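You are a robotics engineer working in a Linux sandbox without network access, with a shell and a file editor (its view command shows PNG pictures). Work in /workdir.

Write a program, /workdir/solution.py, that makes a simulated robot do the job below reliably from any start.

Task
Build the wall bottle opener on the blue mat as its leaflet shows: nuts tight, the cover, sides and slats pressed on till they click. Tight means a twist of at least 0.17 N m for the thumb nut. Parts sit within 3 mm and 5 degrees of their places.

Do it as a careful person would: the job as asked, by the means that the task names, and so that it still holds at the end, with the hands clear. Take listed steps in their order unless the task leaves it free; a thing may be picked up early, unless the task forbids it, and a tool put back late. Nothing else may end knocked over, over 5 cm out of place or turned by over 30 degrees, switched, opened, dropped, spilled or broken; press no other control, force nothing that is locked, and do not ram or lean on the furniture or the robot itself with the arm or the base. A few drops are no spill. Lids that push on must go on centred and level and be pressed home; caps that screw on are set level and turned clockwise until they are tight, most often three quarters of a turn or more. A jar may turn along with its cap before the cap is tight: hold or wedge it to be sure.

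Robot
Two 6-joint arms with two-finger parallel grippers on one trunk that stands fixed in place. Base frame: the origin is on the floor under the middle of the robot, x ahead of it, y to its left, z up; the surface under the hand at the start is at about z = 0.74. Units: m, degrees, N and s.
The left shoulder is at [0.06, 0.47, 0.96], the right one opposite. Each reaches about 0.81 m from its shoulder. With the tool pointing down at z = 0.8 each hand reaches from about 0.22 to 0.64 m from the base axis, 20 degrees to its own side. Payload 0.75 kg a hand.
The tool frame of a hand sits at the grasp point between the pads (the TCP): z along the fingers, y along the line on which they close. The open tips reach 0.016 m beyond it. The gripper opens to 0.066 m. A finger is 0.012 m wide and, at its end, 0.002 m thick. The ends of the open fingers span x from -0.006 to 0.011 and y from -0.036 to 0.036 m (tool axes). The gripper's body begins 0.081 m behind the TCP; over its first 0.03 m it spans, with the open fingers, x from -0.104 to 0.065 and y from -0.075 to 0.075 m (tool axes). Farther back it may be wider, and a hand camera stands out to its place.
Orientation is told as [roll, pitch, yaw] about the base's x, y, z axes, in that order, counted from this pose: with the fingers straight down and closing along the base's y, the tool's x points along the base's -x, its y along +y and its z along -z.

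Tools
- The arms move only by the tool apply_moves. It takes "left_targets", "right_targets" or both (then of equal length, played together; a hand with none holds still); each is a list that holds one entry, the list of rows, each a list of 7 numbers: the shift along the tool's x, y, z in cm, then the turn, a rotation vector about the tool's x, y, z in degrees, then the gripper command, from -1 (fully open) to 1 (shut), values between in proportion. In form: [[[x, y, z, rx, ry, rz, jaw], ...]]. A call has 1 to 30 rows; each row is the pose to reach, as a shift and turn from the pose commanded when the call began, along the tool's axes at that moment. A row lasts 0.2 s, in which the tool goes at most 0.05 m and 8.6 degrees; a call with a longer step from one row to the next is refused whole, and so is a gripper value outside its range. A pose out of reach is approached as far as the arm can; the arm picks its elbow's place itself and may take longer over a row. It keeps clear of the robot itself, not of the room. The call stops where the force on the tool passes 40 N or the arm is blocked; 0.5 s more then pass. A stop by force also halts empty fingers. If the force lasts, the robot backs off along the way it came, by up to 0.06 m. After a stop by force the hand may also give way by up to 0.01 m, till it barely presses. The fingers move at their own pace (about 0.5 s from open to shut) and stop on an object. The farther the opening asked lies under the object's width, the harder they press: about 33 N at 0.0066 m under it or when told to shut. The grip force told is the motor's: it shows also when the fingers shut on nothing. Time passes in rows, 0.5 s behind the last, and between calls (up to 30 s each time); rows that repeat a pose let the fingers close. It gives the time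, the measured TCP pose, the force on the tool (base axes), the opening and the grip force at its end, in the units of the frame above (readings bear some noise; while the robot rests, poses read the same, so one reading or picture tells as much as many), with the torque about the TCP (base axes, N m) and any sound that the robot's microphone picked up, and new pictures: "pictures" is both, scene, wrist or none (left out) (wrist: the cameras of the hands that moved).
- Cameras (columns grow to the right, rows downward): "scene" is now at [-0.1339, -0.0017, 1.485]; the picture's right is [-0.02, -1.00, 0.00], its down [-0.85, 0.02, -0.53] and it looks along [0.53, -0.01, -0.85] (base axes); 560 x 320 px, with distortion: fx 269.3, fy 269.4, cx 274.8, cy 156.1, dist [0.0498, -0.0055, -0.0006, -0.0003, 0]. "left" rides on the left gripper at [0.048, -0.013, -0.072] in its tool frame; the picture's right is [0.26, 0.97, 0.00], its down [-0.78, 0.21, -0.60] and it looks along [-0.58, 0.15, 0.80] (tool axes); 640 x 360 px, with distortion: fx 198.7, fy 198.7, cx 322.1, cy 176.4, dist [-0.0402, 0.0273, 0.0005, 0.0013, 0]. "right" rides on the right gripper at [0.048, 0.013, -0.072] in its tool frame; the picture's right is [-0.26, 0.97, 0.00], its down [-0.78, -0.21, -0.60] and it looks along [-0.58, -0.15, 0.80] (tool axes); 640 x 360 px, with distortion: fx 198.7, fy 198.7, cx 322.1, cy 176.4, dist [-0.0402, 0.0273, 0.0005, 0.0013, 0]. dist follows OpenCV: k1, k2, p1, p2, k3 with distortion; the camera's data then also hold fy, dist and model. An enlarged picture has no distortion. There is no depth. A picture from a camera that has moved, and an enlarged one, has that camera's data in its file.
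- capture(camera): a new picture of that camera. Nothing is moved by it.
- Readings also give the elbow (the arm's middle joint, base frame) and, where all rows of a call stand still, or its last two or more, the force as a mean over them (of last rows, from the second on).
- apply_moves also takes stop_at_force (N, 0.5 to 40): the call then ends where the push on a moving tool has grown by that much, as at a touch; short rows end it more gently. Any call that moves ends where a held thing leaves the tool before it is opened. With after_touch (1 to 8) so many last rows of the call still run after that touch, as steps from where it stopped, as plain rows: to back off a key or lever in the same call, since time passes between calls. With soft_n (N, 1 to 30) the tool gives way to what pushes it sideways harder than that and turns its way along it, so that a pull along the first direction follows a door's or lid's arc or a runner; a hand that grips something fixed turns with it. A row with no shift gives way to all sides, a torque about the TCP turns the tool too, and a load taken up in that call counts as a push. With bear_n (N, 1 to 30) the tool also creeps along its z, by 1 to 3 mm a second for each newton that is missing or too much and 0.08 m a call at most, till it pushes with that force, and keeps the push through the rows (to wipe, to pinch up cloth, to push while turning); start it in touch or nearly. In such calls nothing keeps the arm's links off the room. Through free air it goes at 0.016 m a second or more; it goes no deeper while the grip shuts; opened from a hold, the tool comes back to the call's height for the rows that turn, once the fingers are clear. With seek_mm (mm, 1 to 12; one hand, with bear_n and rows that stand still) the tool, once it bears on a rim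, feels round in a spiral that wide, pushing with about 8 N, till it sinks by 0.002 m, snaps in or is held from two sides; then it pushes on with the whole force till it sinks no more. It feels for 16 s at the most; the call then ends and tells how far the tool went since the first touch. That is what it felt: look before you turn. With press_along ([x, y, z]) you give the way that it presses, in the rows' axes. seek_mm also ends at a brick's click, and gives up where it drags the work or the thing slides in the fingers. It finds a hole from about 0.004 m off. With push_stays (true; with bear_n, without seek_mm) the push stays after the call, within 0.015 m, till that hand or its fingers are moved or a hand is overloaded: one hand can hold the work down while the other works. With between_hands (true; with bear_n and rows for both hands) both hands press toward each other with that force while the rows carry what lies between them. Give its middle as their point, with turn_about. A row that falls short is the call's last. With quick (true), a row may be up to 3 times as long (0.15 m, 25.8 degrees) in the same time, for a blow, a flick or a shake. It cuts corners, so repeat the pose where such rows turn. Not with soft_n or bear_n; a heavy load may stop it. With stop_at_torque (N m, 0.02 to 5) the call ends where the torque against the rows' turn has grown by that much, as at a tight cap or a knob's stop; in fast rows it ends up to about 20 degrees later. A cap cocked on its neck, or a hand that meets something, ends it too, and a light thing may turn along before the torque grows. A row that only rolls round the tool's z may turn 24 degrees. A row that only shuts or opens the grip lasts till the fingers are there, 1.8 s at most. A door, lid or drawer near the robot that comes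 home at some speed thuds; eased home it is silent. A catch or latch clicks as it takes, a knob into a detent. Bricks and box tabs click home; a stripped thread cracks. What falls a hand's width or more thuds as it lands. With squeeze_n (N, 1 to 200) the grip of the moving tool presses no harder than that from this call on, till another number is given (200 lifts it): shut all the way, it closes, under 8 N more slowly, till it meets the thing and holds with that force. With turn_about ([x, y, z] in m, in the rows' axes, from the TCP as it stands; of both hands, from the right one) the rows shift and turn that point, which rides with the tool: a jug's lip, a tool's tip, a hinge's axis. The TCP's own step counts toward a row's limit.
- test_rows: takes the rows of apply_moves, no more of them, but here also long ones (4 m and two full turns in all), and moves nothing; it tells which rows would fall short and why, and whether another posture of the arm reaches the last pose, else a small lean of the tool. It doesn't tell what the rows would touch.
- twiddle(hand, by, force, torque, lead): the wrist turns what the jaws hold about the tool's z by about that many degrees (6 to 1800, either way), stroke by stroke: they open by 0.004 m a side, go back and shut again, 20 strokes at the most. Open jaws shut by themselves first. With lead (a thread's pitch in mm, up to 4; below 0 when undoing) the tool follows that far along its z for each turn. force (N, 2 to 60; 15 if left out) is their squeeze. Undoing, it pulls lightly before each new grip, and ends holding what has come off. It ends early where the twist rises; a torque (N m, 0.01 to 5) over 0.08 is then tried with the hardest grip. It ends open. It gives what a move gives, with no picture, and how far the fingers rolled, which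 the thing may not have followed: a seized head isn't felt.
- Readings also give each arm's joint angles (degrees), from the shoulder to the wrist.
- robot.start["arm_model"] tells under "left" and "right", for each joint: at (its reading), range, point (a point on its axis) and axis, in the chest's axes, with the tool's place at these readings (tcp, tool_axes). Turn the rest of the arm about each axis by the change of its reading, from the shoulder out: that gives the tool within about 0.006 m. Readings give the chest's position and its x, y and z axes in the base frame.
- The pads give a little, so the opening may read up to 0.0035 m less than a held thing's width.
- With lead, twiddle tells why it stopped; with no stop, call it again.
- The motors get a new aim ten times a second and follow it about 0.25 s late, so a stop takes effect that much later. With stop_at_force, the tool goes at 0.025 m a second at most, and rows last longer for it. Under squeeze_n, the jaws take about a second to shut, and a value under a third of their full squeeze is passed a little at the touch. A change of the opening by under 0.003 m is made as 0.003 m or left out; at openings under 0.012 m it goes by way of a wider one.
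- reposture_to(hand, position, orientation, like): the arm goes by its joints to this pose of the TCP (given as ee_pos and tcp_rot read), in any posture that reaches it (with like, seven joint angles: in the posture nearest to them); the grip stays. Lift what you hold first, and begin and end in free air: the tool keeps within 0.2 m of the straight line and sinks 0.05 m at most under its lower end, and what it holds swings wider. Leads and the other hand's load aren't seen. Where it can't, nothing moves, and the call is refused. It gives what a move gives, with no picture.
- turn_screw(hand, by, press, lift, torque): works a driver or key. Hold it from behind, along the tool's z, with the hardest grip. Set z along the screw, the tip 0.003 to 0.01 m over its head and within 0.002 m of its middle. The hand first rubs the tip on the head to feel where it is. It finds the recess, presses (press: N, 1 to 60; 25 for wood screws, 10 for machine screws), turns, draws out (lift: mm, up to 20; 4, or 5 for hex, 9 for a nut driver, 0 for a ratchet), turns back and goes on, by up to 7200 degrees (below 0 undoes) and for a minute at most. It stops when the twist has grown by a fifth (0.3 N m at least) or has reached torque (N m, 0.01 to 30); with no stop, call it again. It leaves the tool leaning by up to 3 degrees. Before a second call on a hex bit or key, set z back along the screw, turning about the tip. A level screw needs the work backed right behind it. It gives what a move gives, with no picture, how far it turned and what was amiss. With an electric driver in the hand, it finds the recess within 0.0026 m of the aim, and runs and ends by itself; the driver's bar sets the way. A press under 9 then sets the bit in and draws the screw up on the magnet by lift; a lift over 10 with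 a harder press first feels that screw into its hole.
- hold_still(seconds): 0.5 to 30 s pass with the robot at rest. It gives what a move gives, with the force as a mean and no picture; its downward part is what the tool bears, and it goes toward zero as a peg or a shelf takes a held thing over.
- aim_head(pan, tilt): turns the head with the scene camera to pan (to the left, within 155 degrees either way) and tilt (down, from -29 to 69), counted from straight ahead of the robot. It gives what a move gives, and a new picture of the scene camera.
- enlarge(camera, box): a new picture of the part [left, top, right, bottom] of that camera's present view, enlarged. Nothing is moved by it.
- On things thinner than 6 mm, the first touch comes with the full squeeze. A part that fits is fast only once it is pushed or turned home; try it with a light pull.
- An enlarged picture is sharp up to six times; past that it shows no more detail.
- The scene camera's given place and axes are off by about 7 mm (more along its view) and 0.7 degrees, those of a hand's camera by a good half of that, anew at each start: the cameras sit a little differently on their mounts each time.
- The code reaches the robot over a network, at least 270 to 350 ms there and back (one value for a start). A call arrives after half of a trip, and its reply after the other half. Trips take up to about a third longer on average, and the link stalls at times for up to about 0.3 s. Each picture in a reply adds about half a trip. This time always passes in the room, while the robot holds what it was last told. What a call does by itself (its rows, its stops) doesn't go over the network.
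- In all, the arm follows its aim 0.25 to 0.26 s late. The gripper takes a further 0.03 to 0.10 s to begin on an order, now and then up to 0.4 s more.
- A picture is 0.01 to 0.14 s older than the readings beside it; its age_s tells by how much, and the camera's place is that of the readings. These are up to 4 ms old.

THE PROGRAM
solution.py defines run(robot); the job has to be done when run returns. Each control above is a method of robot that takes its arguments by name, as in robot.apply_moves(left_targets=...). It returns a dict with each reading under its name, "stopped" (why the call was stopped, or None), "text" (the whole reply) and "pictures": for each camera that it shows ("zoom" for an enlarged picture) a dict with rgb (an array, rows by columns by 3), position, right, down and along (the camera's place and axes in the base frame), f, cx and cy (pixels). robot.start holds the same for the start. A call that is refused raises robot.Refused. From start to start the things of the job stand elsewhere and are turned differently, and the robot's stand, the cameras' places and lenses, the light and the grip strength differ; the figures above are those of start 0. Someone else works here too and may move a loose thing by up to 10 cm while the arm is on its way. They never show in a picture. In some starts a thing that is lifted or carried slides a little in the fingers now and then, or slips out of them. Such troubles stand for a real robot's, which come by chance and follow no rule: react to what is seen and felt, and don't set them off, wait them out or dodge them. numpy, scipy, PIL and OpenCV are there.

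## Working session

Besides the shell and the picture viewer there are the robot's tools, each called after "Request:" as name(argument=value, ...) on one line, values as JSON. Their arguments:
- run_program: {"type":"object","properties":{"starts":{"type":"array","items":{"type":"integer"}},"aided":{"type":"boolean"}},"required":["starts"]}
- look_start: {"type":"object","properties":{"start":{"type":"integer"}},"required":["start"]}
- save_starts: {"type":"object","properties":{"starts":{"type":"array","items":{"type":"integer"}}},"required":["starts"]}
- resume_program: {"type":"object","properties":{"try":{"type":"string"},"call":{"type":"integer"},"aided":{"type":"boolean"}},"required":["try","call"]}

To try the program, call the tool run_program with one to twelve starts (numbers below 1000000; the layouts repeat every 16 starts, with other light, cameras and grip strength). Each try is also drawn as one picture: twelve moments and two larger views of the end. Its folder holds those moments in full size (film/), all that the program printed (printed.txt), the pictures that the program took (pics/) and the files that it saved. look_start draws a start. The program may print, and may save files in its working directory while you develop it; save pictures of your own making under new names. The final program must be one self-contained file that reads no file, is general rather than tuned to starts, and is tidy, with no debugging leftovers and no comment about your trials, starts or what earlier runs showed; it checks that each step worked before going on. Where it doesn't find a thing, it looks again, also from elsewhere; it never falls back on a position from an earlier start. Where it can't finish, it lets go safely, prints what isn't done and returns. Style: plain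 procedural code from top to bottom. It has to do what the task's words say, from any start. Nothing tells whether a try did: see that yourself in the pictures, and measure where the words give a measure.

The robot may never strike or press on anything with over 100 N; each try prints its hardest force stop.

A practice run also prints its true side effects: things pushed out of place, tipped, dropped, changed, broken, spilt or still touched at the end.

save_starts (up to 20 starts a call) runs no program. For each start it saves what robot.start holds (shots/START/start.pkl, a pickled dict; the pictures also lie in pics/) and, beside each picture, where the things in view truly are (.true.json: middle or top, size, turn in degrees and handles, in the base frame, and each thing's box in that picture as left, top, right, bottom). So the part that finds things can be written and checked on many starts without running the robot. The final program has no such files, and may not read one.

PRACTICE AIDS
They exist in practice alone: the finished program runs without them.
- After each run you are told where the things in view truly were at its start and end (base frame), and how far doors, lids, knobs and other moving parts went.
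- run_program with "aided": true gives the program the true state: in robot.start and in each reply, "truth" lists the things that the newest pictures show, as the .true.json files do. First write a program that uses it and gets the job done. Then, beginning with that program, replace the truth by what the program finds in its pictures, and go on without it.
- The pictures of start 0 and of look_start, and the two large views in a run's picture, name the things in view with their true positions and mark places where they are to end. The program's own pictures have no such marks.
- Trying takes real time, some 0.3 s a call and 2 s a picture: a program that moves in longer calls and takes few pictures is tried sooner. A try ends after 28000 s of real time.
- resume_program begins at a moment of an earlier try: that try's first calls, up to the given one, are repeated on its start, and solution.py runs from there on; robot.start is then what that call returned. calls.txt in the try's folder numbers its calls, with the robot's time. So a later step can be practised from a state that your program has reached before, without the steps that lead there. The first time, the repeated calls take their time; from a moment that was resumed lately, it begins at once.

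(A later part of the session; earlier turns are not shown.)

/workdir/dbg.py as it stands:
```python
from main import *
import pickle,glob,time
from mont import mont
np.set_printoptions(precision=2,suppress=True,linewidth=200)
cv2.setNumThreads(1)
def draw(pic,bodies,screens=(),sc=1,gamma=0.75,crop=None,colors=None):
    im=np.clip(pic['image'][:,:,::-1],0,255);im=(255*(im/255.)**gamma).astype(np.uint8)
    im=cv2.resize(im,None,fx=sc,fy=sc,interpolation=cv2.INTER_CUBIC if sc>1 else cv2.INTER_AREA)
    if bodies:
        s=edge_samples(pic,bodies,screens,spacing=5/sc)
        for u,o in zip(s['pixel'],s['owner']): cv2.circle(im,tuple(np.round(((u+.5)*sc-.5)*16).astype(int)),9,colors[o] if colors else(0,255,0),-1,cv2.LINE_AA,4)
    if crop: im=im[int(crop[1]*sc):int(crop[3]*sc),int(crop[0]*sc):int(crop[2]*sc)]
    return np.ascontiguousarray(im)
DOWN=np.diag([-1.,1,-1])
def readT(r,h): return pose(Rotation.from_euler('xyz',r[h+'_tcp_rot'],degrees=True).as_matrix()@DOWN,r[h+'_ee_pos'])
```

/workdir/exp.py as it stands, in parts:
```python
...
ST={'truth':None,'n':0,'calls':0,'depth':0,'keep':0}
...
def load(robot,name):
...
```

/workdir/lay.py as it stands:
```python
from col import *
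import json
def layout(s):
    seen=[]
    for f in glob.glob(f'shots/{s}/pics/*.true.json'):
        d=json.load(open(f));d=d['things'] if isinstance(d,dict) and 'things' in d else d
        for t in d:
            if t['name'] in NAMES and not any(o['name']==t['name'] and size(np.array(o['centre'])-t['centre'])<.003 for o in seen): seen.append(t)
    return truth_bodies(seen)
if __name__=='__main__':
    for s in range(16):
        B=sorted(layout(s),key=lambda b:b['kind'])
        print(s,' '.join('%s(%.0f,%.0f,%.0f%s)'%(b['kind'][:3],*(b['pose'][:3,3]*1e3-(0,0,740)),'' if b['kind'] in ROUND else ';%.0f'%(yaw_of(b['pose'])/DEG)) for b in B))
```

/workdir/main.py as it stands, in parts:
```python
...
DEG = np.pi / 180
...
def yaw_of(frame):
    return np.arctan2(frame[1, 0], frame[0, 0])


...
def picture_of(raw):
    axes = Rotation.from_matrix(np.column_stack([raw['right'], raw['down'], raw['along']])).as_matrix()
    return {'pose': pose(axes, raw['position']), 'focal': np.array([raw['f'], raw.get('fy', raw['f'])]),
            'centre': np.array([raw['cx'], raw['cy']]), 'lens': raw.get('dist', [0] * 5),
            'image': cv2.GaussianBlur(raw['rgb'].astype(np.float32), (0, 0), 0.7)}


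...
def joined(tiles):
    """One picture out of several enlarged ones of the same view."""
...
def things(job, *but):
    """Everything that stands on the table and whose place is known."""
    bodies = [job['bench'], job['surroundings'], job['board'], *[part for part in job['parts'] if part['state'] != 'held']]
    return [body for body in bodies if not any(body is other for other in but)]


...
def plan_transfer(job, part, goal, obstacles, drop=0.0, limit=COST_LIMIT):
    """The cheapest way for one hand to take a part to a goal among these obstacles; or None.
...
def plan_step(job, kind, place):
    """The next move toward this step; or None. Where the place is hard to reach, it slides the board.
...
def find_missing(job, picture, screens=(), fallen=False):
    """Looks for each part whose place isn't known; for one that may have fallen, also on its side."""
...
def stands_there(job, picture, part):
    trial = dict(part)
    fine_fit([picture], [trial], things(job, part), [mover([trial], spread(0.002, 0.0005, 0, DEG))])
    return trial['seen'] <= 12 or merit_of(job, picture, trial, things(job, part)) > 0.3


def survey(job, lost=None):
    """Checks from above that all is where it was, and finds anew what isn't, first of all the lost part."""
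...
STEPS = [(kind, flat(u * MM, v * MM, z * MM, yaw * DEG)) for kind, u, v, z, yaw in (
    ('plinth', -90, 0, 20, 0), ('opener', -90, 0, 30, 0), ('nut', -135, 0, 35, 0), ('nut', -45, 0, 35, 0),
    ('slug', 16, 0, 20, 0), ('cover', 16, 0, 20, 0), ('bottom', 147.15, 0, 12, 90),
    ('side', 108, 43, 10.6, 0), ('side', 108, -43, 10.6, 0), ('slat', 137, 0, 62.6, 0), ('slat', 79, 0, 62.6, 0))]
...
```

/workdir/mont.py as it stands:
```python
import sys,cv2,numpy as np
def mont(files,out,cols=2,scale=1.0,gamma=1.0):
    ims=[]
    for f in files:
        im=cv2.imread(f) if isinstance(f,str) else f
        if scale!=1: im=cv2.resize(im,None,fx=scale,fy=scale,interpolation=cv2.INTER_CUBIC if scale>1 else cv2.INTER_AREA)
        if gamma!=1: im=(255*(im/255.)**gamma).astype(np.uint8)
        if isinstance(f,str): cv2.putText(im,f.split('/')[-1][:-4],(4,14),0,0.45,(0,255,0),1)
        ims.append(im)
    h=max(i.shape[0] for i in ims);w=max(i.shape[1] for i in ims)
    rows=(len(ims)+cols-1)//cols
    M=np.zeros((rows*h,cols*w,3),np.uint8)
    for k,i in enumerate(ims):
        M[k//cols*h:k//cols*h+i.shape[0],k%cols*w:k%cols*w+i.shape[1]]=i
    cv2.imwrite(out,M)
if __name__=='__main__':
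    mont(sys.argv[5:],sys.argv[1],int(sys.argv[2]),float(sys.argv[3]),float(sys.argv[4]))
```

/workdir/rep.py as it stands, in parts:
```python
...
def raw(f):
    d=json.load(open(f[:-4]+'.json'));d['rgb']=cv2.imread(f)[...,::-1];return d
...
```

```bash
cd /workdir; awk '/^#582 PLAN/{p=1} /^#664 PLAN/{p=0} p' runs/032_start41/log.txt | cut -c1-190
```

```text
#582 PLAN side ('fit', 'right', 6.7, 45, array([ 0.,  0., 34.]))
#582 take_hold
 #586 L68 ok x1 m0.71 brd 0.78/180 cam 1.4/0.1 side 0.66/331 true [ -41. -202.   35.] err [-0.9  0.   0.3] tilt 0/0
#593 L69 ok x1 m0.74 brd 0.75/163 cam 0.5/0.3 side 0.74/491 true [112.  48.  92.] err [-1.3 -1.4  0. ] tilt 0/0 at [-2.3 -3.3 50.9  0.4 -0.   0.3]
#594 hook_into
 #597 L70 ok x1 m0.73 brd 0.56/73 cam 0.6/0.1 side 0.70/432 true [110.  46.  58.] err [-1.  -1.6 -0.3] tilt 5/4 at [ 1.7 -1.3 16.7 -0.1 -4.5 -0.1]
 #599   bear 4 [ 2.5  0.7  3.9  0.4 -4.   0.2] [-12.6, -3.9, 6.2]
 #601 L71 ok x1 m0.73 brd 0.59/59 cam 0.3/0.1 side 0.71/339 true [110.  44.  45.] err [-0.6 -1.3 -0. ] tilt 4/4 at [ 1.   0.5  4.  -0.1 -4.2  0.2]
#601 push_down
 #602   bear 8 [ 2.2 -0.2  3.8 -0.1 -4.4  0.4] [-6.2, -4.7, 16.5]
 #603   bear 13 [ 2.  -0.3  3.3  0.1 -4.5 -0.1] [9.7, 4.5, 18.8]
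 #604   bear 18 [ 2.  -0.4  3.2  0.1 -4.6 -0.1] [12.4, 4.7, 23.3]
 #605   bear 23 [ 1.9 -0.4  3.1  0.  -4.5 -0.1] [-12.0, -4.2, 30.4]
 #606   bear 28 [ 2.  -0.5  2.8 -0.1 -4.5 -0.2] [-5.4, -1.3, 35.0]
 #607 !! None stopped in row 3 (right hand): the force on the tool passed its limit at 40 N (the readings are from after the stop); the commanded pose is now the measured one []
 #607   bear 32 [ 2.2 -0.1  4.   0.1 -4.7 -0.1] [-9.1, -3.4, 2.3]
#613 L72 ok x5 m0.69 brd 0.59/151 cam 0.6/0.1 side 0.62/413 true [108.  44.  42.] err [ 0.  -1.   0.1] tilt 0/0
#613 over place [-0.    0.16  1.07] [-0.49  0.06  1.  ]
#613 press_on
 #615 L73 ok x1 m0.78 brd 0.84/80 cam 0.4/0.2 
 #617 push_down
  #618   bear 8 [-0.7  1.3  1.6  0.  -0.1  0.2] [-7.7, -6.2, 11.3]
  #619   bear 13 [-0.7  1.2  1.4 -0.1  0.1  0.2] [-8.9, -7.2, 16.3]
  #620 !! snap None []
  #620   bear 18 [-0.7  1.3  0.2 -0.  -0.2  0.2] [15.3, 10.8, 22.7]
#625 L74 ok x1 m0.75 brd 0.78/169 cam 0.4/0.1 side 0.78/590 true [108.  44.  41.] err [ 0.1 -1.  -0.3] tilt 0/0
#625 over place [-0.2   0.08 -0.33] [-0.37 -0.05 -0.55]
#625 centre_board
 #625 slide_board
  #625 take_hold
   #627 L75 ok x1 m0.74 brd 0.79/102 cam 0.5/0.2 board 0.79/102 true [ 0.  0. 24.] err [-0.   0.   0.5] tilt 0/0
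  #631   bear 3 [-1.4 -4.7 -0.2 -1.1  0.3 -0.7] [-17.1, -15.5, 11.8]
  #631 pull [0.42 1.4 ] 2 54 [1.49 4.98]
  #632   bear 3 [ 0.1 -4.  -0.4 -0.8  0.4 -0.5] [-16.1, -17.1, 10.2]
  #632 pull [0.4  2.59] 6 54 [-0.07  4.26]
  #633   bear 3 [-0.1 -5.5 -0.2 -0.8  0.5 -0.6] [-15.1, -17.2, 11.0]
  #633 pull [0.45 4.19] 8 54 [0.19 5.71]
  #634   bear 3 [ 1.8 -3.  -0.3 -0.4 -0.  -0.2] [-6.8, -11.6, 9.1]
  #634 pull [-0.05  5.04] 13 54 [-1.78  3.07]
  #635   bear 3 [ 0.6 -5.2 -0.2 -0.7  0.1 -0.3] [-11.4, -15.6, 9.1]
  #635 pull [-0.2   6.55] 16 54 [-0.55  5.39]
  #636   bear 3 [ 1.  -3.1 -0.2 -0.3  0.1 -0.4] [-7.8, -13.5, 9.7]
  #636 pull [-0.47  7.46] 21 54 [-0.97  3.22]
  #637   bear 3 [ 0.2 -1.6 -0.1 -0.2  0.3 -0.2] [-10.6, -18.1, 7.7]
  #637 pull [-0.51  7.91] 27 54 [-0.12  1.62]
  #638   bear 3 [-1.4 -1.  -0.   0.   0.2 -0.1] [-11.7, -19.1, 8.2]
  #638 pull [-0.1  8.2] 33 54 [1.45 1.04]
  #639   bear 3 [-1.5 -0.  -0.2  0.2  0.1 -0.2] [-13.4, -19.4, 8.2]
  #639 pull [0.31 8.2 ] 39 54 [ 1.49 -0.  ]
  #640   bear 3 [-0.8  1.5 -0.5  0.3  0.   0. ] [-13.8, -20.8, 7.8]
  #640 pull [0.54 7.78] 47 54 [ 0.82 -1.53]
  #641   bear 3 [-0.9  1.  -0.5  0.   0.2 -0. ] [-14.9, -19.9, 7.6]
  #641 pull [0.81 7.5 ] 53 54 [ 0.95 -0.98]
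  #645 L76 ok x1 m0.74 brd 0.80/93 cam 0.7/0.2 board 0.80/93 true [ 0.  0. 24.] err [0.  0.  0.5] tilt 0/0
 #645 slide_board
  #645 take_hold
   #650 L77 ok x1 m0.77 brd 0.86/120 cam 1.6/0.1 board 0.86/120 true [ 0.  0. 24.] err [0.  0.  0.5] tilt 0/0
  #656   bear 3 [-4.3  0.8 -0.5  0.3  0.9  0.2] [-22.3, 8.8, 9.8]
  #656 pull [ 1.26 -0.25] 3 9 [ 4.52 -0.88]
  #657   bear 3 [-3.   0.6 -0.8  0.4  0.8 -0.2] [-23.6, 8.9, 9.2]
  #657 pull [ 2.16 -0.45] 5 9 [ 3.18 -0.72]
  #658   bear 3 [-2.8  0.7 -0.7  0.3  0.7 -0.2] [-7.0, 3.2, 4.1]
  #658 pull [ 3.   -0.66] 5 9 [ 3.01 -0.76]
  #659   bear 3 [-2.7  0.6 -0.5  0.3  0.6 -0.2] [-21.4, 6.9, 2.7]
  #659 pull [ 3.81 -0.84] 5 9 [ 2.89 -0.63]
  #660   bear 3 [ 0.4 -0.2 -0.4  0.  -0.2 -0.4] [2.5, -2.4, 1.5]
  #660 pull [ 3.69 -0.78] 8 9 [-0.43  0.2 ]
  #664 L78 ok x1 m0.78 brd 0.86/117 cam 0.6/0.1 board 0.86/117 true [ 0.  0. 24.] err [-0.   0.   0.5] tilt 0/0
```

```bash
cd /workdir; for s in 36 42 ; do echo "== $s"; awk '/PLAN side/{n++} n==1' runs/032_start$s/log.txt | grep -v pull | cut -c1-170; done
```

```text
== 36
#596 PLAN side ('fit', 'right', 2.8, 35, array([ 0., -0., 34.]))
#596 take_hold
 #600 L72 ok x1 m0.75 brd 0.90/241 cam 0.6/0.1 side 0.63/352 true [  20. -133.   35.] err [-0.3 -0.7  1.3] tilt 0/0
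#607 L73 ok x1 m0.71 brd 0.78/189 cam 1.3/0.2 side 0.73/535 true [109.  50.  93.] err [-1.2 -0.  -0.4] tilt 1/1 at [ 0.4 -6.6 51.6  0.8 -0.4  0.3]
#608 hook_into
 #611 L74 ok x5 m0.68 brd 0.70/145 cam 0.7/0.3 side 0.66/532 true [109.  47.  59.] err [-0.9 -0.4 -0.4] tilt 4/4 at [ 2.2 -3.9 17.6 -0.6 -4.1  0.2]
 #613   bear 4 [ 3.1 -1.8 11.6 -0.  -4.5 -0. ] [-3.9, -3.3, 8.9]
 #614   bear 4 [ 2.9 -1.5 11.6 -0.4 -4.5  0.2] [19.7, 8.2, 0.1]
 #615   bear 4 [ 2.8 -1.2 11.6 -0.4 -4.5  0.2] [5.5, 3.3, 0.4]
 #616   bear 4 [ 2.7 -0.9 11.6 -0.3 -4.4  0.2] [11.8, 4.7, 0.2]
 #617   bear 4 [ 2.3 -0.6 11.4 -0.4 -4.4  0.2] [19.2, 8.9, -1.1]
 #618   bear 4 [ 2.2 -0.4 11.4 -0.4 -4.4 -0. ] [14.5, 6.7, -0.7]
 #619   bear 4 [ 2.7  1.7  9.9 -0.3 -4.2  0.2] [18.2, 6.7, -1.9]
 #620   bear 4 [ 1.9  1.8  7.5  0.1 -4.1  0.1] [-15.7, -6.7, 3.8]
 #622 L75 ok x5 m0.70 brd 0.59/81 cam 0.5/0.1 side 0.68/399 true [110.  43.  48.] err [-1.3 -0.3  0. ] tilt 3/3 at [ 1.  -0.   7.  -0.7 -3.2  0.3]
 #623   bear 3 [ 1.5  0.6  7.1 -0.4 -3.2  0.3] [-15.4, -4.0, 3.1]
 #624   bear 3 [ 1.6  0.6  7.1 -0.4 -3.3  0.3] [12.2, 7.1, -0.3]
 #625   bear 3 [ 1.5  0.6  6.2 -0.3 -2.   0.2] [-16.1, -6.8, 4.3]
 #626   bear 3 [ 1.4  0.7  5.1 -0.1 -0.8  0.3] [-14.5, -5.4, 3.0]
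 #627   bear 3 [ 1.3  0.5  4.4 -0.4  0.5  0.3] [-8.2, -2.4, 2.1]
 #629 L76 ok x5 m0.68 brd 0.59/88 cam 0.5/0.1 side 0.67/396 true [108.  43.  45.] err [-1.7 -0.6 -0.2] tilt 1/1 at [ 1.4  0.3  3.7 -0.5  0.5  0.7]
#629 push_down
 #630   bear 8 [ 2.3  0.2  0.1 -0.6  0.2  0.6] [-9.1, -4.3, 9.9]
 #631   bear 13 [ 2.3  0.1 -0.1 -0.5  0.2  0.6] [14.8, 7.6, 15.5]
 #632   bear 18 [ 2.2  0.1 -0.2 -0.6  0.2  0.6] [-6.5, -2.5, 20.1]
 #633 !! snap None []
 #633   bear 23 [ 2.3  0.  -0.9 -0.6  0.2  0.5] [9.2, 5.3, 24.0]
#638 L77 ok x5 m0.69 brd 0.79/196 cam 0.6/0.1 side 0.68/464 true [108.  43.  41.] err [-0.  -0.2 -0.3] tilt 1/0
#638 over place [ 0.12  0.11 -0.26] [-0.57 -0.07 -0.61]
#638 centre_board
 #638 slide_board
  #638 take_hold
   #641 L78 ok x1 m0.76 brd 0.85/113 cam 0.4/0.3 board 0.85/113 true [ 0.  0. 24.] err [ 0.  -0.   0.5] tilt 0/0
  #645   bear 3 [-7.1  4.4 -0.3  0.   0.6  0.2] [-12.8, -5.7, 9.5]
  #646   bear 3 [-6.4  4.   0.2  0.   0.6  0.3] [-11.7, -5.4, 2.1]
  #647   bear 3 [-5.2  3.6  0.3  0.   0.5  0.4] [-10.2, -2.4, 2.0]
  #648   bear 3 [-3.6  3.6 -0.3  0.1  0.2  0.2] [-13.8, -2.9, 3.7]
  #649   bear 3 [-2.5  3.7 -0.3  0.3  0.1  0.3] [-15.6, -2.3, 5.2]
  #650   bear 3 [ 0.9  1.4 -0.4  0.2 -0.1  0.1] [-6.1, 3.9, 4.0]
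  #651   bear 3 [ 0.4  0.4 -0.6 -0.1 -0.1  0.2] [-16.6, -1.9, 4.7]
  #652   bear 3 [-0.3  0.2 -0.4  0.1  0.2  0.1] [-15.6, -2.3, 5.2]
  #653   bear 3 [-1.   0.1 -0.4  0.1  0.1  0.1] [-17.8, -3.7, 6.2]
  #657 L79 ok x1 m0.73 brd 0.81/129 cam 0.8/0.1 board 0.81/129 true [ 0.  0. 24.] err [-0.   0.   0.5] tilt 0/0
 #657 slide_board
  #657 take_hold
   #661 L80 ok x1 m0.72 brd 0.79/113 cam 1.9/0.4 board 0.79/113 true [ 0.  0. 24.] err [0.  0.  0.5] tilt 0/0
  #667   bear 3 [-6.9 -1.4 -0.8  0.2  1.2 -0.1] [-22.1, 13.3, 11.5]
  #668   bear 3 [-7.3 -1.5 -0.6  0.2  1.2 -0.2] [-23.3, 10.3, 10.4]
  #669   bear 3 [-4.4 -1.6 -0.6  0.2  0.3 -0.4] [-15.9, 5.2, 1.1]
  #670   bear 3 [-3.4 -1.5 -0.6  0.3  0.2 -0.5] [-24.1, 10.9, 8.1]
  #671   bear 3 [-4.  -1.3 -0.7  0.3  0.2 -0.5] [-23.6, 10.0, 7.8]
  #672   bear 3 [-1.7 -0.6 -0.4  0.3 -0.3 -0.5] [-18.7, 4.3, 2.2]
  #673   bear 3 [ 0.8  0.3 -0.4  0.3 -0.7 -0.3] [-19.3, 5.5, 1.6]
  #677 L81 ok x5 m0.70 brd 0.75/114 cam 0.1/0.1 board 0.75/114 true [ 0.  0. 24.] err [-0.   0.   0.5] tilt 0/0
== 42
#598 PLAN side ('fit', 'left', 0.9, 15, array([ 0.,  0., 34.]))
#598 take_hold
 #602 L71 ok x5 m0.71 brd 0.88/177 cam 1.5/0.3 side 0.74/496 true [ 29. 217.  35.] err [-1.3  1.7  2.1] tilt 0/0
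#609 L72 ok x1 m0.73 brd 0.78/251 cam 0.9/0.2 side 0.69/562 true [110. -51.  93.] err [ 0.7  0.7 -0.1] tilt 1/0 at [ 2.2 -6.6 51.8  1.   0.3 -0.1]
#610 hook_into
 #613 L73 ok x1 m0.73 brd 0.70/272 cam 0.5/0.1 side 0.69/562 true [108. -47.  58.] err [0.1 1.  0.3] tilt 5/5 at [ 2.6 -2.6 17.3  0.2 -4.8 -0.2]
 #615   bear 4 [ 4.2 -1.3 10.5  0.2 -4.6 -0. ] [-0.6, 0.2, 8.4]
 #616   bear 4 [ 3.8 -1.6 10.5  0.4 -4.8 -0.1] [-18.2, 11.7, 7.2]
 #617   bear 4 [ 3.8 -1.7 10.5  0.4 -4.8 -0.1] [-17.4, 10.9, 7.0]
 #618   bear 4 [ 3.1 -2.  10.4  0.2 -4.6  0. ] [17.7, -7.8, 2.9]
 #619   bear 4 [ 3.2 -2.1 10.4 -0.  -4.5  0. ] [17.4, -9.4, 2.5]
 #620   bear 4 [ 3.1 -1.9 10.4 -0.1 -4.4  0.1] [18.0, -8.5, 2.4]
 #621   bear 4 [ 3.1 -1.8 10.4 -0.2 -4.4  0.4] [19.3, -8.9, 1.1]
 #622   bear 4 [ 2.8 -1.3 10.5 -0.3 -4.3  0.4] [18.6, -9.1, 1.3]
 #623   bear 4 [ 3.2 -0.6 10.2 -0.3 -4.3  0.4] [19.1, -8.7, 1.7]
 #624   bear 4 [ 3.3  0.5 10.  -0.3 -4.4  0.3] [20.0, -9.2, 1.5]
 #625   bear 4 [ 3.9  2.4  8.4 -0.1 -4.7  0.3] [15.9, -8.2, -0.8]
 #627 L74 ok x1 m0.73 brd 0.69/263 cam 0.3/0.1 side 0.71/512 true [108. -43.  50.] err [-0.1  0.9 -0.7] tilt 3/3 at [ 1.5  0.9  8.2 -0.7 -2.3  0.3]
 #628   bear 3 [-0.4  1.3  3.3  0.3 -2.5  0.1] [-16.3, 9.8, 3.3]
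 #629   bear 3 [-0.2  1.5  3.8  0.4 -2.5  0.2] [-17.8, 11.4, 0.0]
 #630   bear 3 [-0.2  1.3  3.1  0.2 -1.7  0.2] [18.6, -11.8, -0.3]
 #631   bear 3 [-0.1  1.2  2.1  0.4 -0.8  0.3] [19.1, -11.3, -1.1]
 #632   bear 3 [0.1 1.2 1.8 0.2 0.1 0.2] [19.0, -10.8, -0.7]
 #634 L75 ok x1 m0.73 brd 0.68/232 cam 0.2/0.1 side 0.73/489 true [107. -44.  43.] err [-0.6  0.7 -0.3] tilt 2/2 at [-0.5  0.5  1.7  0.8 -1.7  0. ]
#634 push_down
 #635   bear 8 [ 0.4  1.4 -0.1  0.9 -1.8 -0.1] [-15.5, 10.3, 12.1]
 #636 !! snap None []
 #636   bear 13 [ 1.2  1.5 -1.4  0.9 -2.   0. ] [-4.8, 4.4, 18.7]
#641 L76 ok x1 m0.75 brd 0.72/297 cam 0.2/0.0 side 0.74/408 true [108. -44.  41.] err [-0.3  0.7 -0.7] tilt 1/0
#641 over place [ 0.45  0.01 -0.66] [-0.5  -0.1  -0.91]
#641 centre_board
 #641 slide_board
  #641 take_hold
   #644 L77 ok x4 m0.71 brd 0.72/135 cam 0.9/0.2 board 0.72/135 true [-0.  0. 24.] err [0.  0.  0.5] tilt 0/0
  #648   bear 3 [-5.9 -7.1 -0.3  0.1  0.4 -0.3] [-15.4, 6.2, 9.9]
  #649   bear 3 [-5.9 -7.  -0.2  0.1  0.4 -0.4] [-3.8, -4.1, 3.8]
  #650   bear 3 [-5.5 -6.6 -0.3  0.1  0.4 -0.5] [-7.9, -1.7, 1.3]
  #651   bear 3 [-1.8 -1.9  0.3  0.1  0.2 -0.1] [-4.5, -4.7, 1.3]
  #652   bear 3 [-0.2 -1.4  0.2 -0.1  0.1  0.1] [-2.7, -6.0, 0.5]
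  #653   bear 3 [ 0.9 -0.5  0.3 -0.1 -0.1  0. ] [-6.1, -5.0, 0.8]
  #657 L78 ok x1 m0.73 brd 0.73/136 cam 0.1/0.1 board 0.73/136 true [ 0.  0. 24.] err [-0.  -0.   0.5] tilt 0/0
 #657 slide_board
  #657 take_hold
   #662 L79 ok x1 m0.76 brd 0.75/104 cam 0.8/0.1 board 0.75/104 true [ 0.  0. 24.] err [-0.  -0.   0.5] tilt 0/0
  #666   bear 3 [ 3.7 -2.4 -0.2  0.1 -0.3 -0.1] [13.0, 7.1, -1.8]
  #667   bear 3 [ 3.5 -2.4 -0.2  0.1 -0.4 -0.2] [-3.8, -4.2, 1.0]
  #668   bear 3 [ 3.5 -2.4 -0.2  0.1 -0.3 -0.2] [2.6, 0.2, 1.8]
  #669   bear 3 [ 3.2 -2.4 -0.2  0.2 -0.3 -0.2] [0.4, -3.2, 1.1]
  #670   bear 3 [ 2.3 -2.6 -0.1  0.1 -0.  -0.2] [7.4, -0.5, 2.6]
  #671   bear 3 [ 2.3 -2.6 -0.1  0.1 -0.  -0.2] [9.4, -0.4, 2.6]
  #672   bear 3 [ 2.2 -2.5 -0.1  0.1 -0.  -0.2] [10.6, 0.5, 0.9]
  #673   bear 3 [ 2.1 -2.5 -0.1  0.1 -0.  -0.2] [13.0, 0.0, 1.5]
  #674   bear 3 [-0.5 -1.5 -0.  -0.1  0.6 -0.1] [5.9, -4.1, 2.8]
  #675   bear 3 [-0.5 -1.4 -0.  -0.2  0.7 -0.1] [0.0, -7.6, 3.2]
  #676   bear 3 [-0.5 -1.3 -0.1 -0.1  0.7  0. ] [15.7, 0.5, 5.2]
  #680 L80 ok x1 m0.77 brd 0.86/104 cam 0.1/0.1 board 0.86/104 true [ 0.  0. 24.] err [ 0.  -0.   0.5] tilt 0/0
```

```bash
cd /workdir; export PYTHONPATH=.:$PYTHONPATH OMP_NUM_THREADS=1; cat > t_s39.py <<'E'
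from exp import *
from rep import raw
import glob
class R: 
    start=pickle.load(open('shots/0/start.pkl','rb'))
ST['f']=sys.stdout
j=load(R,'runs/032_start39/s1_68.pkl')
for F in (['102_zoom','103_zoom'],['105_zoom','106_zoom']):
    pic=joined([picture_of(raw('runs/032_start39/pics/%s.png'%f)) for f in F]);pic['pose']=j['scene fix']@pic['pose']
    op=[p for p in j['parts'] if p['kind']=='opener'][0];print('was',op['pose'][:3,3],yaw_of(op['pose'])/DEG)
    j['parts']=[p for p in j['parts'] if p is not op]
    print([(p['kind'],stands_there(j,pic,p)) for p in j['parts']])
    find_missing(j,pic,fallen=True)
    op=[p for p in j['parts'] if p['kind']=='opener'][0]
    with np.printoptions(precision=4):print('now',op['pose'][:3,3],yaw_of(op['pose'])/DEG,op['merit'])
    cv2.imwrite('v/x.png',draw(pic,things(j,j['surroundings'])))
    print(plan_transfer(j,op,op['pose'],things(j,op),0,30) is not None, plan_step(j,*STEPS[1]) is not None)
E
python3 t_s39.py
```

```text
was [0.5 0.2 0.8] -90.36608322679089
[('side', np.True_), ('side', np.True_), ('bottom', np.True_), ('plinth', np.True_), ('slat', np.True_), ('slat', np.True_), ('cover', np.True_), ('nut', np.True_), ('nut', np.True_), ('slug', np.True_)]
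now [0.4594 0.2377 0.752 ] -89.66597799855468 0.874812647372155
True True
was [0.5 0.2 0.8] -89.66597799855468
[('side', np.True_), ('side', np.True_), ('bottom', np.True_), ('plinth', np.True_), ('slat', np.True_), ('slat', np.True_), ('cover', np.True_), ('nut', np.True_), ('nut', np.True_), ('slug', np.True_)]
now [0.4593 0.2377 0.7521] -89.65774882997351 0.8736650163108631
True True
```

```bash
cd /workdir; export PYTHONPATH=.:$PYTHONPATH OMP_NUM_THREADS=1; cat > t_s39.py <<'E'
from exp import *
from rep import raw
import glob
class R: 
    start=pickle.load(open('shots/0/start.pkl','rb'))
ST['f']=sys.stdout
j=load(R,'runs/032_start39/s1_68.pkl')
main.go_home=lambda *a:True
np.set_printoptions(precision=4)
for F in (['102_zoom','103_zoom'],['105_zoom','106_zoom']):
    pic=joined([picture_of(raw('runs/032_start39/pics/%s.png'%f)) for f in F]);pic['pose']=j['scene fix']@pic['pose']
    main.overview=lambda *a:pic
    op=[p for p in j['parts'] if p['kind']=='opener'][0];print('was',op['pose'][:3,3],yaw_of(op['pose'])/DEG,j['board']['pose'][:3,3],yaw_of(j['board']['pose'])/DEG)
    j['failures']=1
    main.survey(j,op)
    op=[p for p in j['parts'] if p['kind']=='opener'][0]
    print('now',op['pose'][:3,3],yaw_of(op['pose'])/DEG,op['merit'],j['board']['pose'][:3,3],yaw_of(j['board']['pose'])/DEG)
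    cv2.imwrite('v/x.png',draw(pic,things(j,j['surroundings'])))
    print(plan_transfer(j,op,op['pose'],things(j,op),0,30) is not None, plan_step(j,*STEPS[1]) is not None)
E
python3 t_s39.py
```

```text
was [0.4608 0.2359 0.7521] -90.36608322679089 [0.5889 0.0928 0.7427] -89.82711261960492
#0 survey
now [0.4593 0.2377 0.7521] -89.65411025158622 0.8741146261867188 [0.7718 0.0958 0.7427] -89.08470782256383
True False
was [0.4593 0.2377 0.7521] -89.65411025158622 [0.7718 0.0958 0.7427] -89.08470782256383
#0 survey
now [0.4593 0.2377 0.7521] -89.6632192379587 0.8738218863588056 [0.7718 0.0958 0.7427] -89.1115211928784
True False
```

View /workdir/v/x.png

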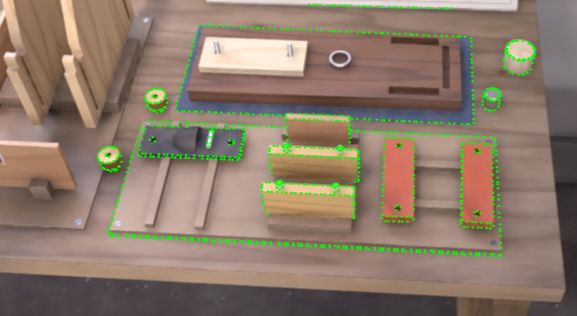

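```bash
cd /workdir; awk '/^#15[4-9] /{p=1} /^#167 /{p=0} p' runs/032_start28/replies.txt | grep  '^#\|ee_pos\|tcp_rot\|gap\|joint angles\|wrist_force\|reach' | grep -v right_ | paste -sd' ' | sed 's/#/\n#/g; s/left_//g' | cut -c1-260;  awk '/^#17[5-9] /{p=1} /^#187 /{p=0} p' runs/032_start28/replies.txt | grep  '^#\|ee_pos\|tcp_rot\|gap\|joint angles\|wrist_force\|reach' | grep -v right_ | paste -sd' ' | sed 's/#/\n#/g; s/left_//g' | cut -c1-260; python3 mont.py v/x.png 1 1 1 runs/032_start28/L022.jpg runs/032_start28/L023.jpg
```

```text
#154 apply_moves {} ee_pos: [0.5754, 0.0911, 1.0496] tcp_rot: [36.9, -38.4, -64.5] wrist_force: [-11.5, 9.9, -3.4] finger_gap: 0.0336 joint angles: [43.1, 29.5, 0.0, 63.8, -32.8, 44.4, 6.7] 
#155 apply_moves {} ee_pos: [0.6429, 0.1493, 0.7873] tcp_rot: [43.9, -23.2, -45.3] wrist_force: [4.7, -4.9, -0.2] finger_gap: 0.0336 joint angles: [40.4, 67.8, 0.0, 41.4, -52.3, 57.3, 28.9] 
#156 capture {'camera': 'left'} 
#157 enlarge {'camera': 'left', 'box': [257, 52, 417, 142]} 
#158 apply_moves {} ee_pos: [0.6466, 0.1613, 0.7668] tcp_rot: [43.9, -23.1, -44.9] wrist_force: [0.6, -1.8, 4.2] finger_gap: 0.0336 joint angles: [39.3, 69.1, 0.0, 42.8, -53.8, 55.1, 31.0] 
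#159 apply_moves {} ee_pos: [0.6476, 0.1612, 0.7641] tcp_rot: [44.3, -23.7, -45.9] wrist_force: [9.6, -11.8, -0.8] finger_gap: 0.0331 joint angles: [39.2, 68.8, 0.0, 44.2, -55.2, 53.5, 32.3] 
#160 apply_moves {} ee_pos: [0.6457, 0.1592, 0.7678] tcp_rot: [43.7, -23.2, -45.2] wrist_force: [2.6, -0.7, -4.6] finger_gap: 0.0336 joint angles: [39.4, 68.8, 0.0, 43.3, -53.8, 54.8, 31.0] 
#161 apply_moves {} ee_pos: [0.6461, 0.159, 0.7642] tcp_rot: [44.4, -23.7, -46.0] wrist_force: [-2.1, -1.0, 7.2] finger_gap: 0.0331 joint angles: [39.4, 68.8, 0.0, 44.3, -55.3, 53.6, 32.5] 
#162 apply_moves {} ee_pos: [0.6456, 0.1618, 0.7675] tcp_rot: [43.9, -23.0, -44.9] wrist_force: [-2.4, 2.3, -5.1] finger_gap: 0.0336 joint angles: [39.3, 68.8, 0.0, 43.4, -53.9, 55.2, 31.2] 
#163 apply_moves {} ee_pos: [0.6482, 0.1635, 0.7642] tcp_rot: [44.2, -23.1, -45.5] wrist_force: [-13.3, 6.7, 10.5] finger_gap: 0.0331 joint angles: [39.0, 69.1, 0.0, 43.6, -54.6, 54.3, 31.4] 
#164 apply_moves {} ee_pos: [0.6516, 0.1635, 0.767] tcp_rot: [45.1, -24.0, -46.2] wrist_force: [4.4, -5.5, 6.2] finger_gap: 0.0148 joint angles: [38.9, 69.0, 0.0, 43.7, -55.9, 53.5, 32.3] 
#165 apply_moves {} ee_pos: [0.6507, 0.1643, 0.7639] tcp_rot: [44.5, -23.9, -45.7] wrist_force: [2.6, -5.4, 3.8] finger_gap: 0.0322 joint angles: [38.8, 69.2, 0.0, 43.7, -55.3, 53.5, 32.3] 
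#166 apply_moves {} ee_pos: [0.6398, 0.1474, 0.7829] tcp_rot: [43.8, -23.1, -45.2] wrist_force: [3.8, -3.1, -6.3] finger_gap: 0.0328 joint angles: [40.7, 68.0, 0.0, 41.8, -52.6, 57.2, 29.7]

#175 apply_moves {} ee_pos: [0.6458, 0.1383, 0.8044] tcp_rot: [41.8, -25.3, -44.6] wrist_force: [-5.4, 4.6, 3.3] finger_gap: 0.0328 joint angles: [40.5, 67.1, 0.0, 38.9, -49.5, 57.5, 27.3] 
#176 apply_moves {} ee_pos: [0.6443, 0.1458, 0.7909] tcp_rot: [42.7, -24.5, -44.1] wrist_force: [6.4, -6.1, 0.3] finger_gap: 0.0328 joint angles: [40.3, 67.9, 0.0, 40.1, -51.2, 57.4, 29.2] 
#177 capture {'camera': 'left'} 
#178 enlarge {'camera': 'left', 'box': [258, 45, 418, 135]} 
#179 apply_moves {} ee_pos: [0.6493, 0.1618, 0.7673] tcp_rot: [42.3, -24.2, -43.8] wrist_force: [1.9, -2.0, 3.5] finger_gap: 0.0328 joint angles: [38.8, 69.0, 0.0, 42.5, -52.4, 54.4, 31.1] 
#180 apply_moves {} ee_pos: [0.6491, 0.1617, 0.7639] tcp_rot: [43.1, -24.4, -44.6] wrist_force: [2.4, -5.9, 6.1] finger_gap: 0.0325 joint angles: [38.9, 69.1, 0.0, 43.4, -53.8, 53.6, 32.2] 
#181 apply_moves {} ee_pos: [0.6463, 0.1612, 0.7653] tcp_rot: [42.6, -24.0, -43.9] wrist_force: [0.4, -0.1, -5.2] finger_gap: 0.0328 joint angles: [39.1, 68.8, 0.0, 43.4, -53.0, 54.4, 31.8] 
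#182 apply_moves {} ee_pos: [0.6533, 0.1661, 0.7652] tcp_rot: [42.6, -25.2, -43.8] wrist_force: [-2.6, 1.2, 4.3] finger_gap: 0.0328 joint angles: [38.2, 68.9, 0.0, 43.5, -53.7, 53.0, 32.7] 
#183 apply_moves {} ee_pos: [0.6551, 0.1656, 0.7688] tcp_rot: [43.2, -25.4, -44.4] wrist_force: [-6.7, 4.0, 5.5] finger_gap: 0.0145 joint angles: [38.2, 68.8, 0.0, 43.4, -54.2, 52.9, 32.7] 
#184 apply_moves {} ee_pos: [0.6538, 0.1673, 0.7646] tcp_rot: [43.0, -25.0, -44.0] wrist_force: [-11.6, 9.0, 5.6] finger_gap: 0.0333 joint angles: [38.2, 69.1, 0.0, 43.4, -54.0, 53.1, 32.7] 
#185 apply_moves {} ee_pos: [0.6406, 0.1478, 0.7839] tcp_rot: [42.6, -23.9, -43.9] wrist_force: [-1.1, 1.8, -5.3] finger_gap: 0.0333 joint angles: [40.4, 67.8, 0.0, 41.7, -51.5, 57.1, 30.1] 
#186 apply_moves {} ee_pos: [0.6287, 0.0788, 1.2038] tcp_rot: [64.9, -59.1, -79.6] wrist_force: [13.4, -14.8, 4.3] finger_gap: 0.0333 joint angles: [43.0, 37.3, 0.0, 36.3, -48.9, 42.6, 19.3]
```

View /workdir/v/x.png

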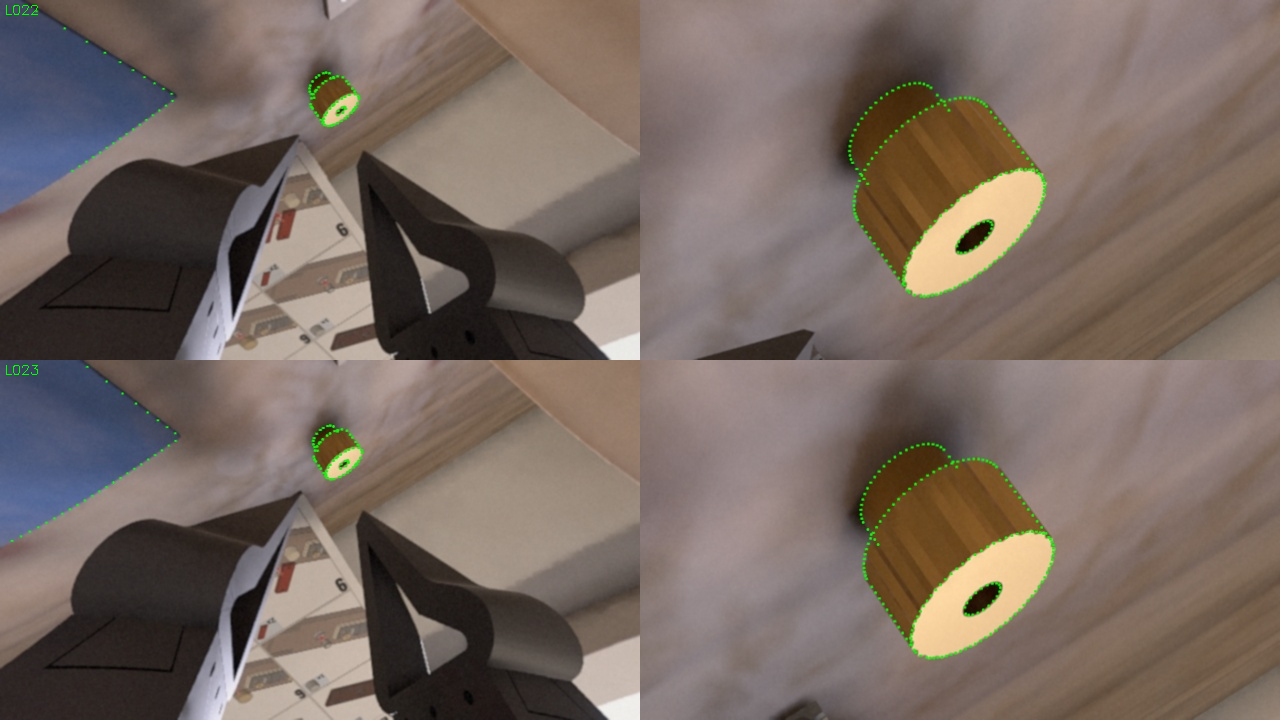

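View /workdir/runs/032_start28/film.png

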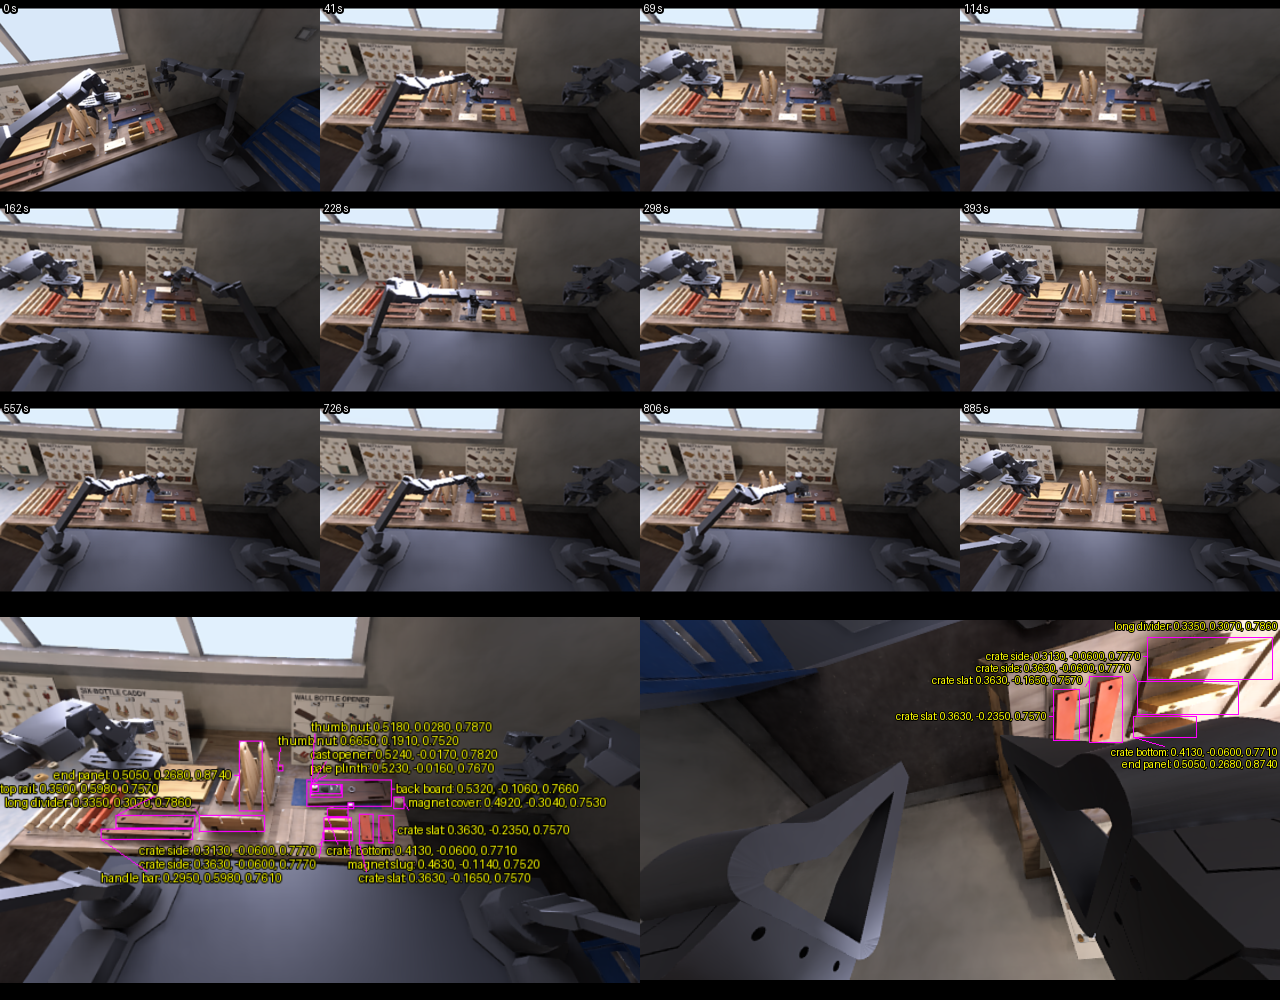

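```bash
cd /workdir; cat lay.py t_map.py; python3 - <<'E'
import pickle,json
s=pickle.load(open('shots/0/start.pkl','rb'))
for j in s['arm_model']['left']['joints'] if 'joints' in s['arm_model']['left'] else s['arm_model']['left']: print(j)
import glob
for f in glob.glob('shots/12/pics/*scene.true.json'):
    for t in json.load(open(f)):
        if 'panel' in t['name'] or 'divider' in t['name'] or 'leaflet' in t['name']: print(t)
E
```

```text
from col import *
import json
def layout(s):
    seen=[]
    for f in glob.glob(f'shots/{s}/pics/*.true.json'):
        d=json.load(open(f));d=d['things'] if isinstance(d,dict) and 'things' in d else d
        for t in d:
            if t['name'] in NAMES and not any(o['name']==t['name'] and size(np.array(o['centre'])-t['centre'])<.003 for o in seen): seen.append(t)
    return truth_bodies(seen)
if __name__=='__main__':
    for s in range(16):
        B=sorted(layout(s),key=lambda b:b['kind'])
        print(s,' '.join('%s(%.0f,%.0f,%.0f%s)'%(b['kind'][:3],*(b['pose'][:3,3]*1e3-(0,0,740)),'' if b['kind'] in ROUND else ';%.0f'%(yaw_of(b['pose'])/DEG)) for b in B))
from t_pl2 import *
def pmap(s,n,poses):
    job=mk(s);S=list(STEPS)
    for k,place in S[:n]:
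        p=[p for p in job['parts'] if p['kind']==k and p['state']=='loose'][0];p.update(pose=job['board']['pose']@place,state='set',place=place)
    k,place=S[n]
    for x,yaw in poses:
        row=[]
        for y in range(-60,61,20):
            g=job['bench']['pose']@flat(x*MM,y*MM,.002,(yaw-90)*DEG);pl=plan_fit(with_board_at(job,g),k,place,14)
            row.append(('%s%s%-2.0f'%('R'*(pl['move']=='rest'),pl['arm']['hand'][0],pl['cost']) if pl else '-').ljust(5)+('' if has_room(job,g) else 'x').ljust(2))
        print(x,yaw,'\t',' '.join(row),flush=True)
if __name__=='__main__':pmap(int(sys.argv[1]),int(sys.argv[2]),eval(sys.argv[3]))
at
range
point
axis
slides
tcp
tool_axesTraceback (most recent call last):
  File "<stdin>", line 7, in <module>
TypeError: string indices must be integers, not 'str'
```

```bash
cd /workdir; cat t_pl2.py; python3 - <<'E'
import pickle,json
s=pickle.load(open('shots/0/start.pkl','rb'))
print(s['arm_model']['left'])
import glob
for f in glob.glob('shots/12/pics/*scene.true.json'):
    d=json.load(open(f));d=d['things'] if isinstance(d,dict) else d
    for t in d:
        if 'panel' in t['name'] or 'divider' in t['name'] or 'leaflet' in t['name']: print(t)
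E
PYTHONPATH=. python3 lay.py
```

```text
from lay import *
import main,sys,time
class R: start=pickle.load(open('shots/0/start.pkl','rb'))
def mk(s):
    B=layout(s);board=[b for b in B if b['kind']=='board'][0];c=[b for b in B if b['kind']=='bottom'][0]['pose']
    M=flat(c[0,3]+.122,c[1,3],TABLE)
    if sum(b['kind']=='nut' for b in B)<2:B.append({'kind':'nut','shape':SHAPES['nut'],'pose':flat(.501,.043,TABLE)})
    return dict(make_job(R),board=board,bench={'kind':'bench','shape':SHAPES['bench'],'pose':M},surroundings={'kind':'s','shape':SURROUNDINGS,'pose':M},parts=[dict(b,state='loose') for b in B if b is not board])
def slide(job,pl):
    job.update(with_board_at(job,pl['goal']));d=invert(job['bench']['pose'])@pl['goal']
    return '[%s%s%.0f>%.0f,%.0f,%.0f]'%(pl['arm']['hand'][0],{56:'S',80:'B',520:'P'}[round(pl['width']*1e4)],pl['cost'],*d[:2,3]*1e3,(yaw_of(d)/DEG+180)%180-90)
def centre(job):
    o=''
    for i in range(4):
        pl=plan_centring(job)
        if pl is None:break
        o+=slide(job,pl)
    return o
def through(job):
    out=[];S=list(STEPS)
    if job['board']['pose'][0,1]<0:S[7],S[8]=S[8],S[7]
    for n,(k,place) in enumerate(S):
        o=centre(job) if n==8 else ''
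        for i in range(5):
            pl=plan_step(job,k,place)
            if pl is None:o+='---';p=[p for p in job['parts'] if p['kind']==k and p['state']=='loose'][0];p.update(pose=job['board']['pose']@place,state='set',place=place);break
            if pl['move']=='slide':o+=slide(job,pl);continue
            p=pl['part'];p['pose']=pl['goal']
            if pl['move']=='rest':o+='R';continue
            p.update(state='set',place=place);o+='%s%.0f'%(pl['arm']['hand'][0],pl['cost'])
            if k=='nut':a=plan_stroke(job,p);o+='~-' if a is None else '~%d'%((len(a[1])-1)//4)
            break
        out.append(o)
    return ' '.join(out)+centre(job)
if __name__=='__main__':
  for s in map(int,sys.argv[1:]):
    t=time.time();print(s,through(mk(s)),'%.0fs'%(time.time()-t),flush=True)
{'at': [41.76, 12.84, 0.0, 85.56, 0.06, 82.83, 41.6], 'range': [[-175.0, 175.0], [-104.0, 70.0], [0.0, 0.0], [2.0, 178.0], [-175.0, 175.0], [-105.0, 126.0], [-175.0, 175.0]], 'point': [[0.06, 0.47, -0.048], [0.06, 0.47, 0.0], [0.06, 0.47, 0.0], [0.153, 0.3869, 0.2793], [0.3006, 0.2551, 0.25], [0.3744, 0.1892, 0.2354], [0.3727, 0.1907, 0.1307]], 'axis': [[0.0, 0.0, -1.0], [0.6661, 0.7459, 0.0], [0.0, 0.0, 0.0], [0.6661, 0.7459, 0.0], [-0.7379, 0.6589, 0.1461], [0.6659, 0.746, -0.001], [0.0167, -0.0136, 0.9998]], 'slides': [False, False, False, False, False, False, False], 'tcp': [0.3712, 0.192, 0.0357], 'tool_axes': [[-0.9999, 0.0018, 0.0159], [0.002, 0.9999, 0.0135], [-0.0159, 0.0136, -0.9998]]}
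{'name': 'end panel', 'centre': [0.505, 0.204, 0.874], 'size': [0.19, 0.012, 0.256], 'yaw': 0.0, 'tilt': 0, 'foot_top_z': [0.746, 1.002], 'box': [184, 148, 204, 209]}
{'name': 'end panel', 'centre': [0.505, 0.268, 0.874], 'size': [0.19, 0.012, 0.256], 'yaw': 0.0, 'tilt': 0, 'foot_top_z': [0.746, 1.002], 'box': [165, 157, 190, 212]}
{'name': 'long divider', 'centre': [0.335, 0.307, 0.786], 'size': [0.21, 0.006, 0.076], 'yaw': -90.0, 'tilt': 0, 'foot_top_z': [0.748, 0.824], 'box': [132, 216, 200, 239]}
{'name': 'short divider', 'centre': [0.505, 0.333, 0.781], 'size': [0.135, 0.006, 0.07], 'yaw': 0.0, 'tilt': 0, 'foot_top_z': [0.746, 0.816], 'box': [163, 176, 174, 211]}Traceback (most recent call last):
  File "/workdir/lay.py", line 1, in <module>
    from col import *
  File "/workdir/col.py", line 1, in <module>
    from dbg import *
  File "/workdir/dbg.py", line 1, in <module>
    from main import *
  File "/workdir/main.py", line 10, in <module>
    import cv2
ModuleNotFoundError: No module named 'cv2'
```

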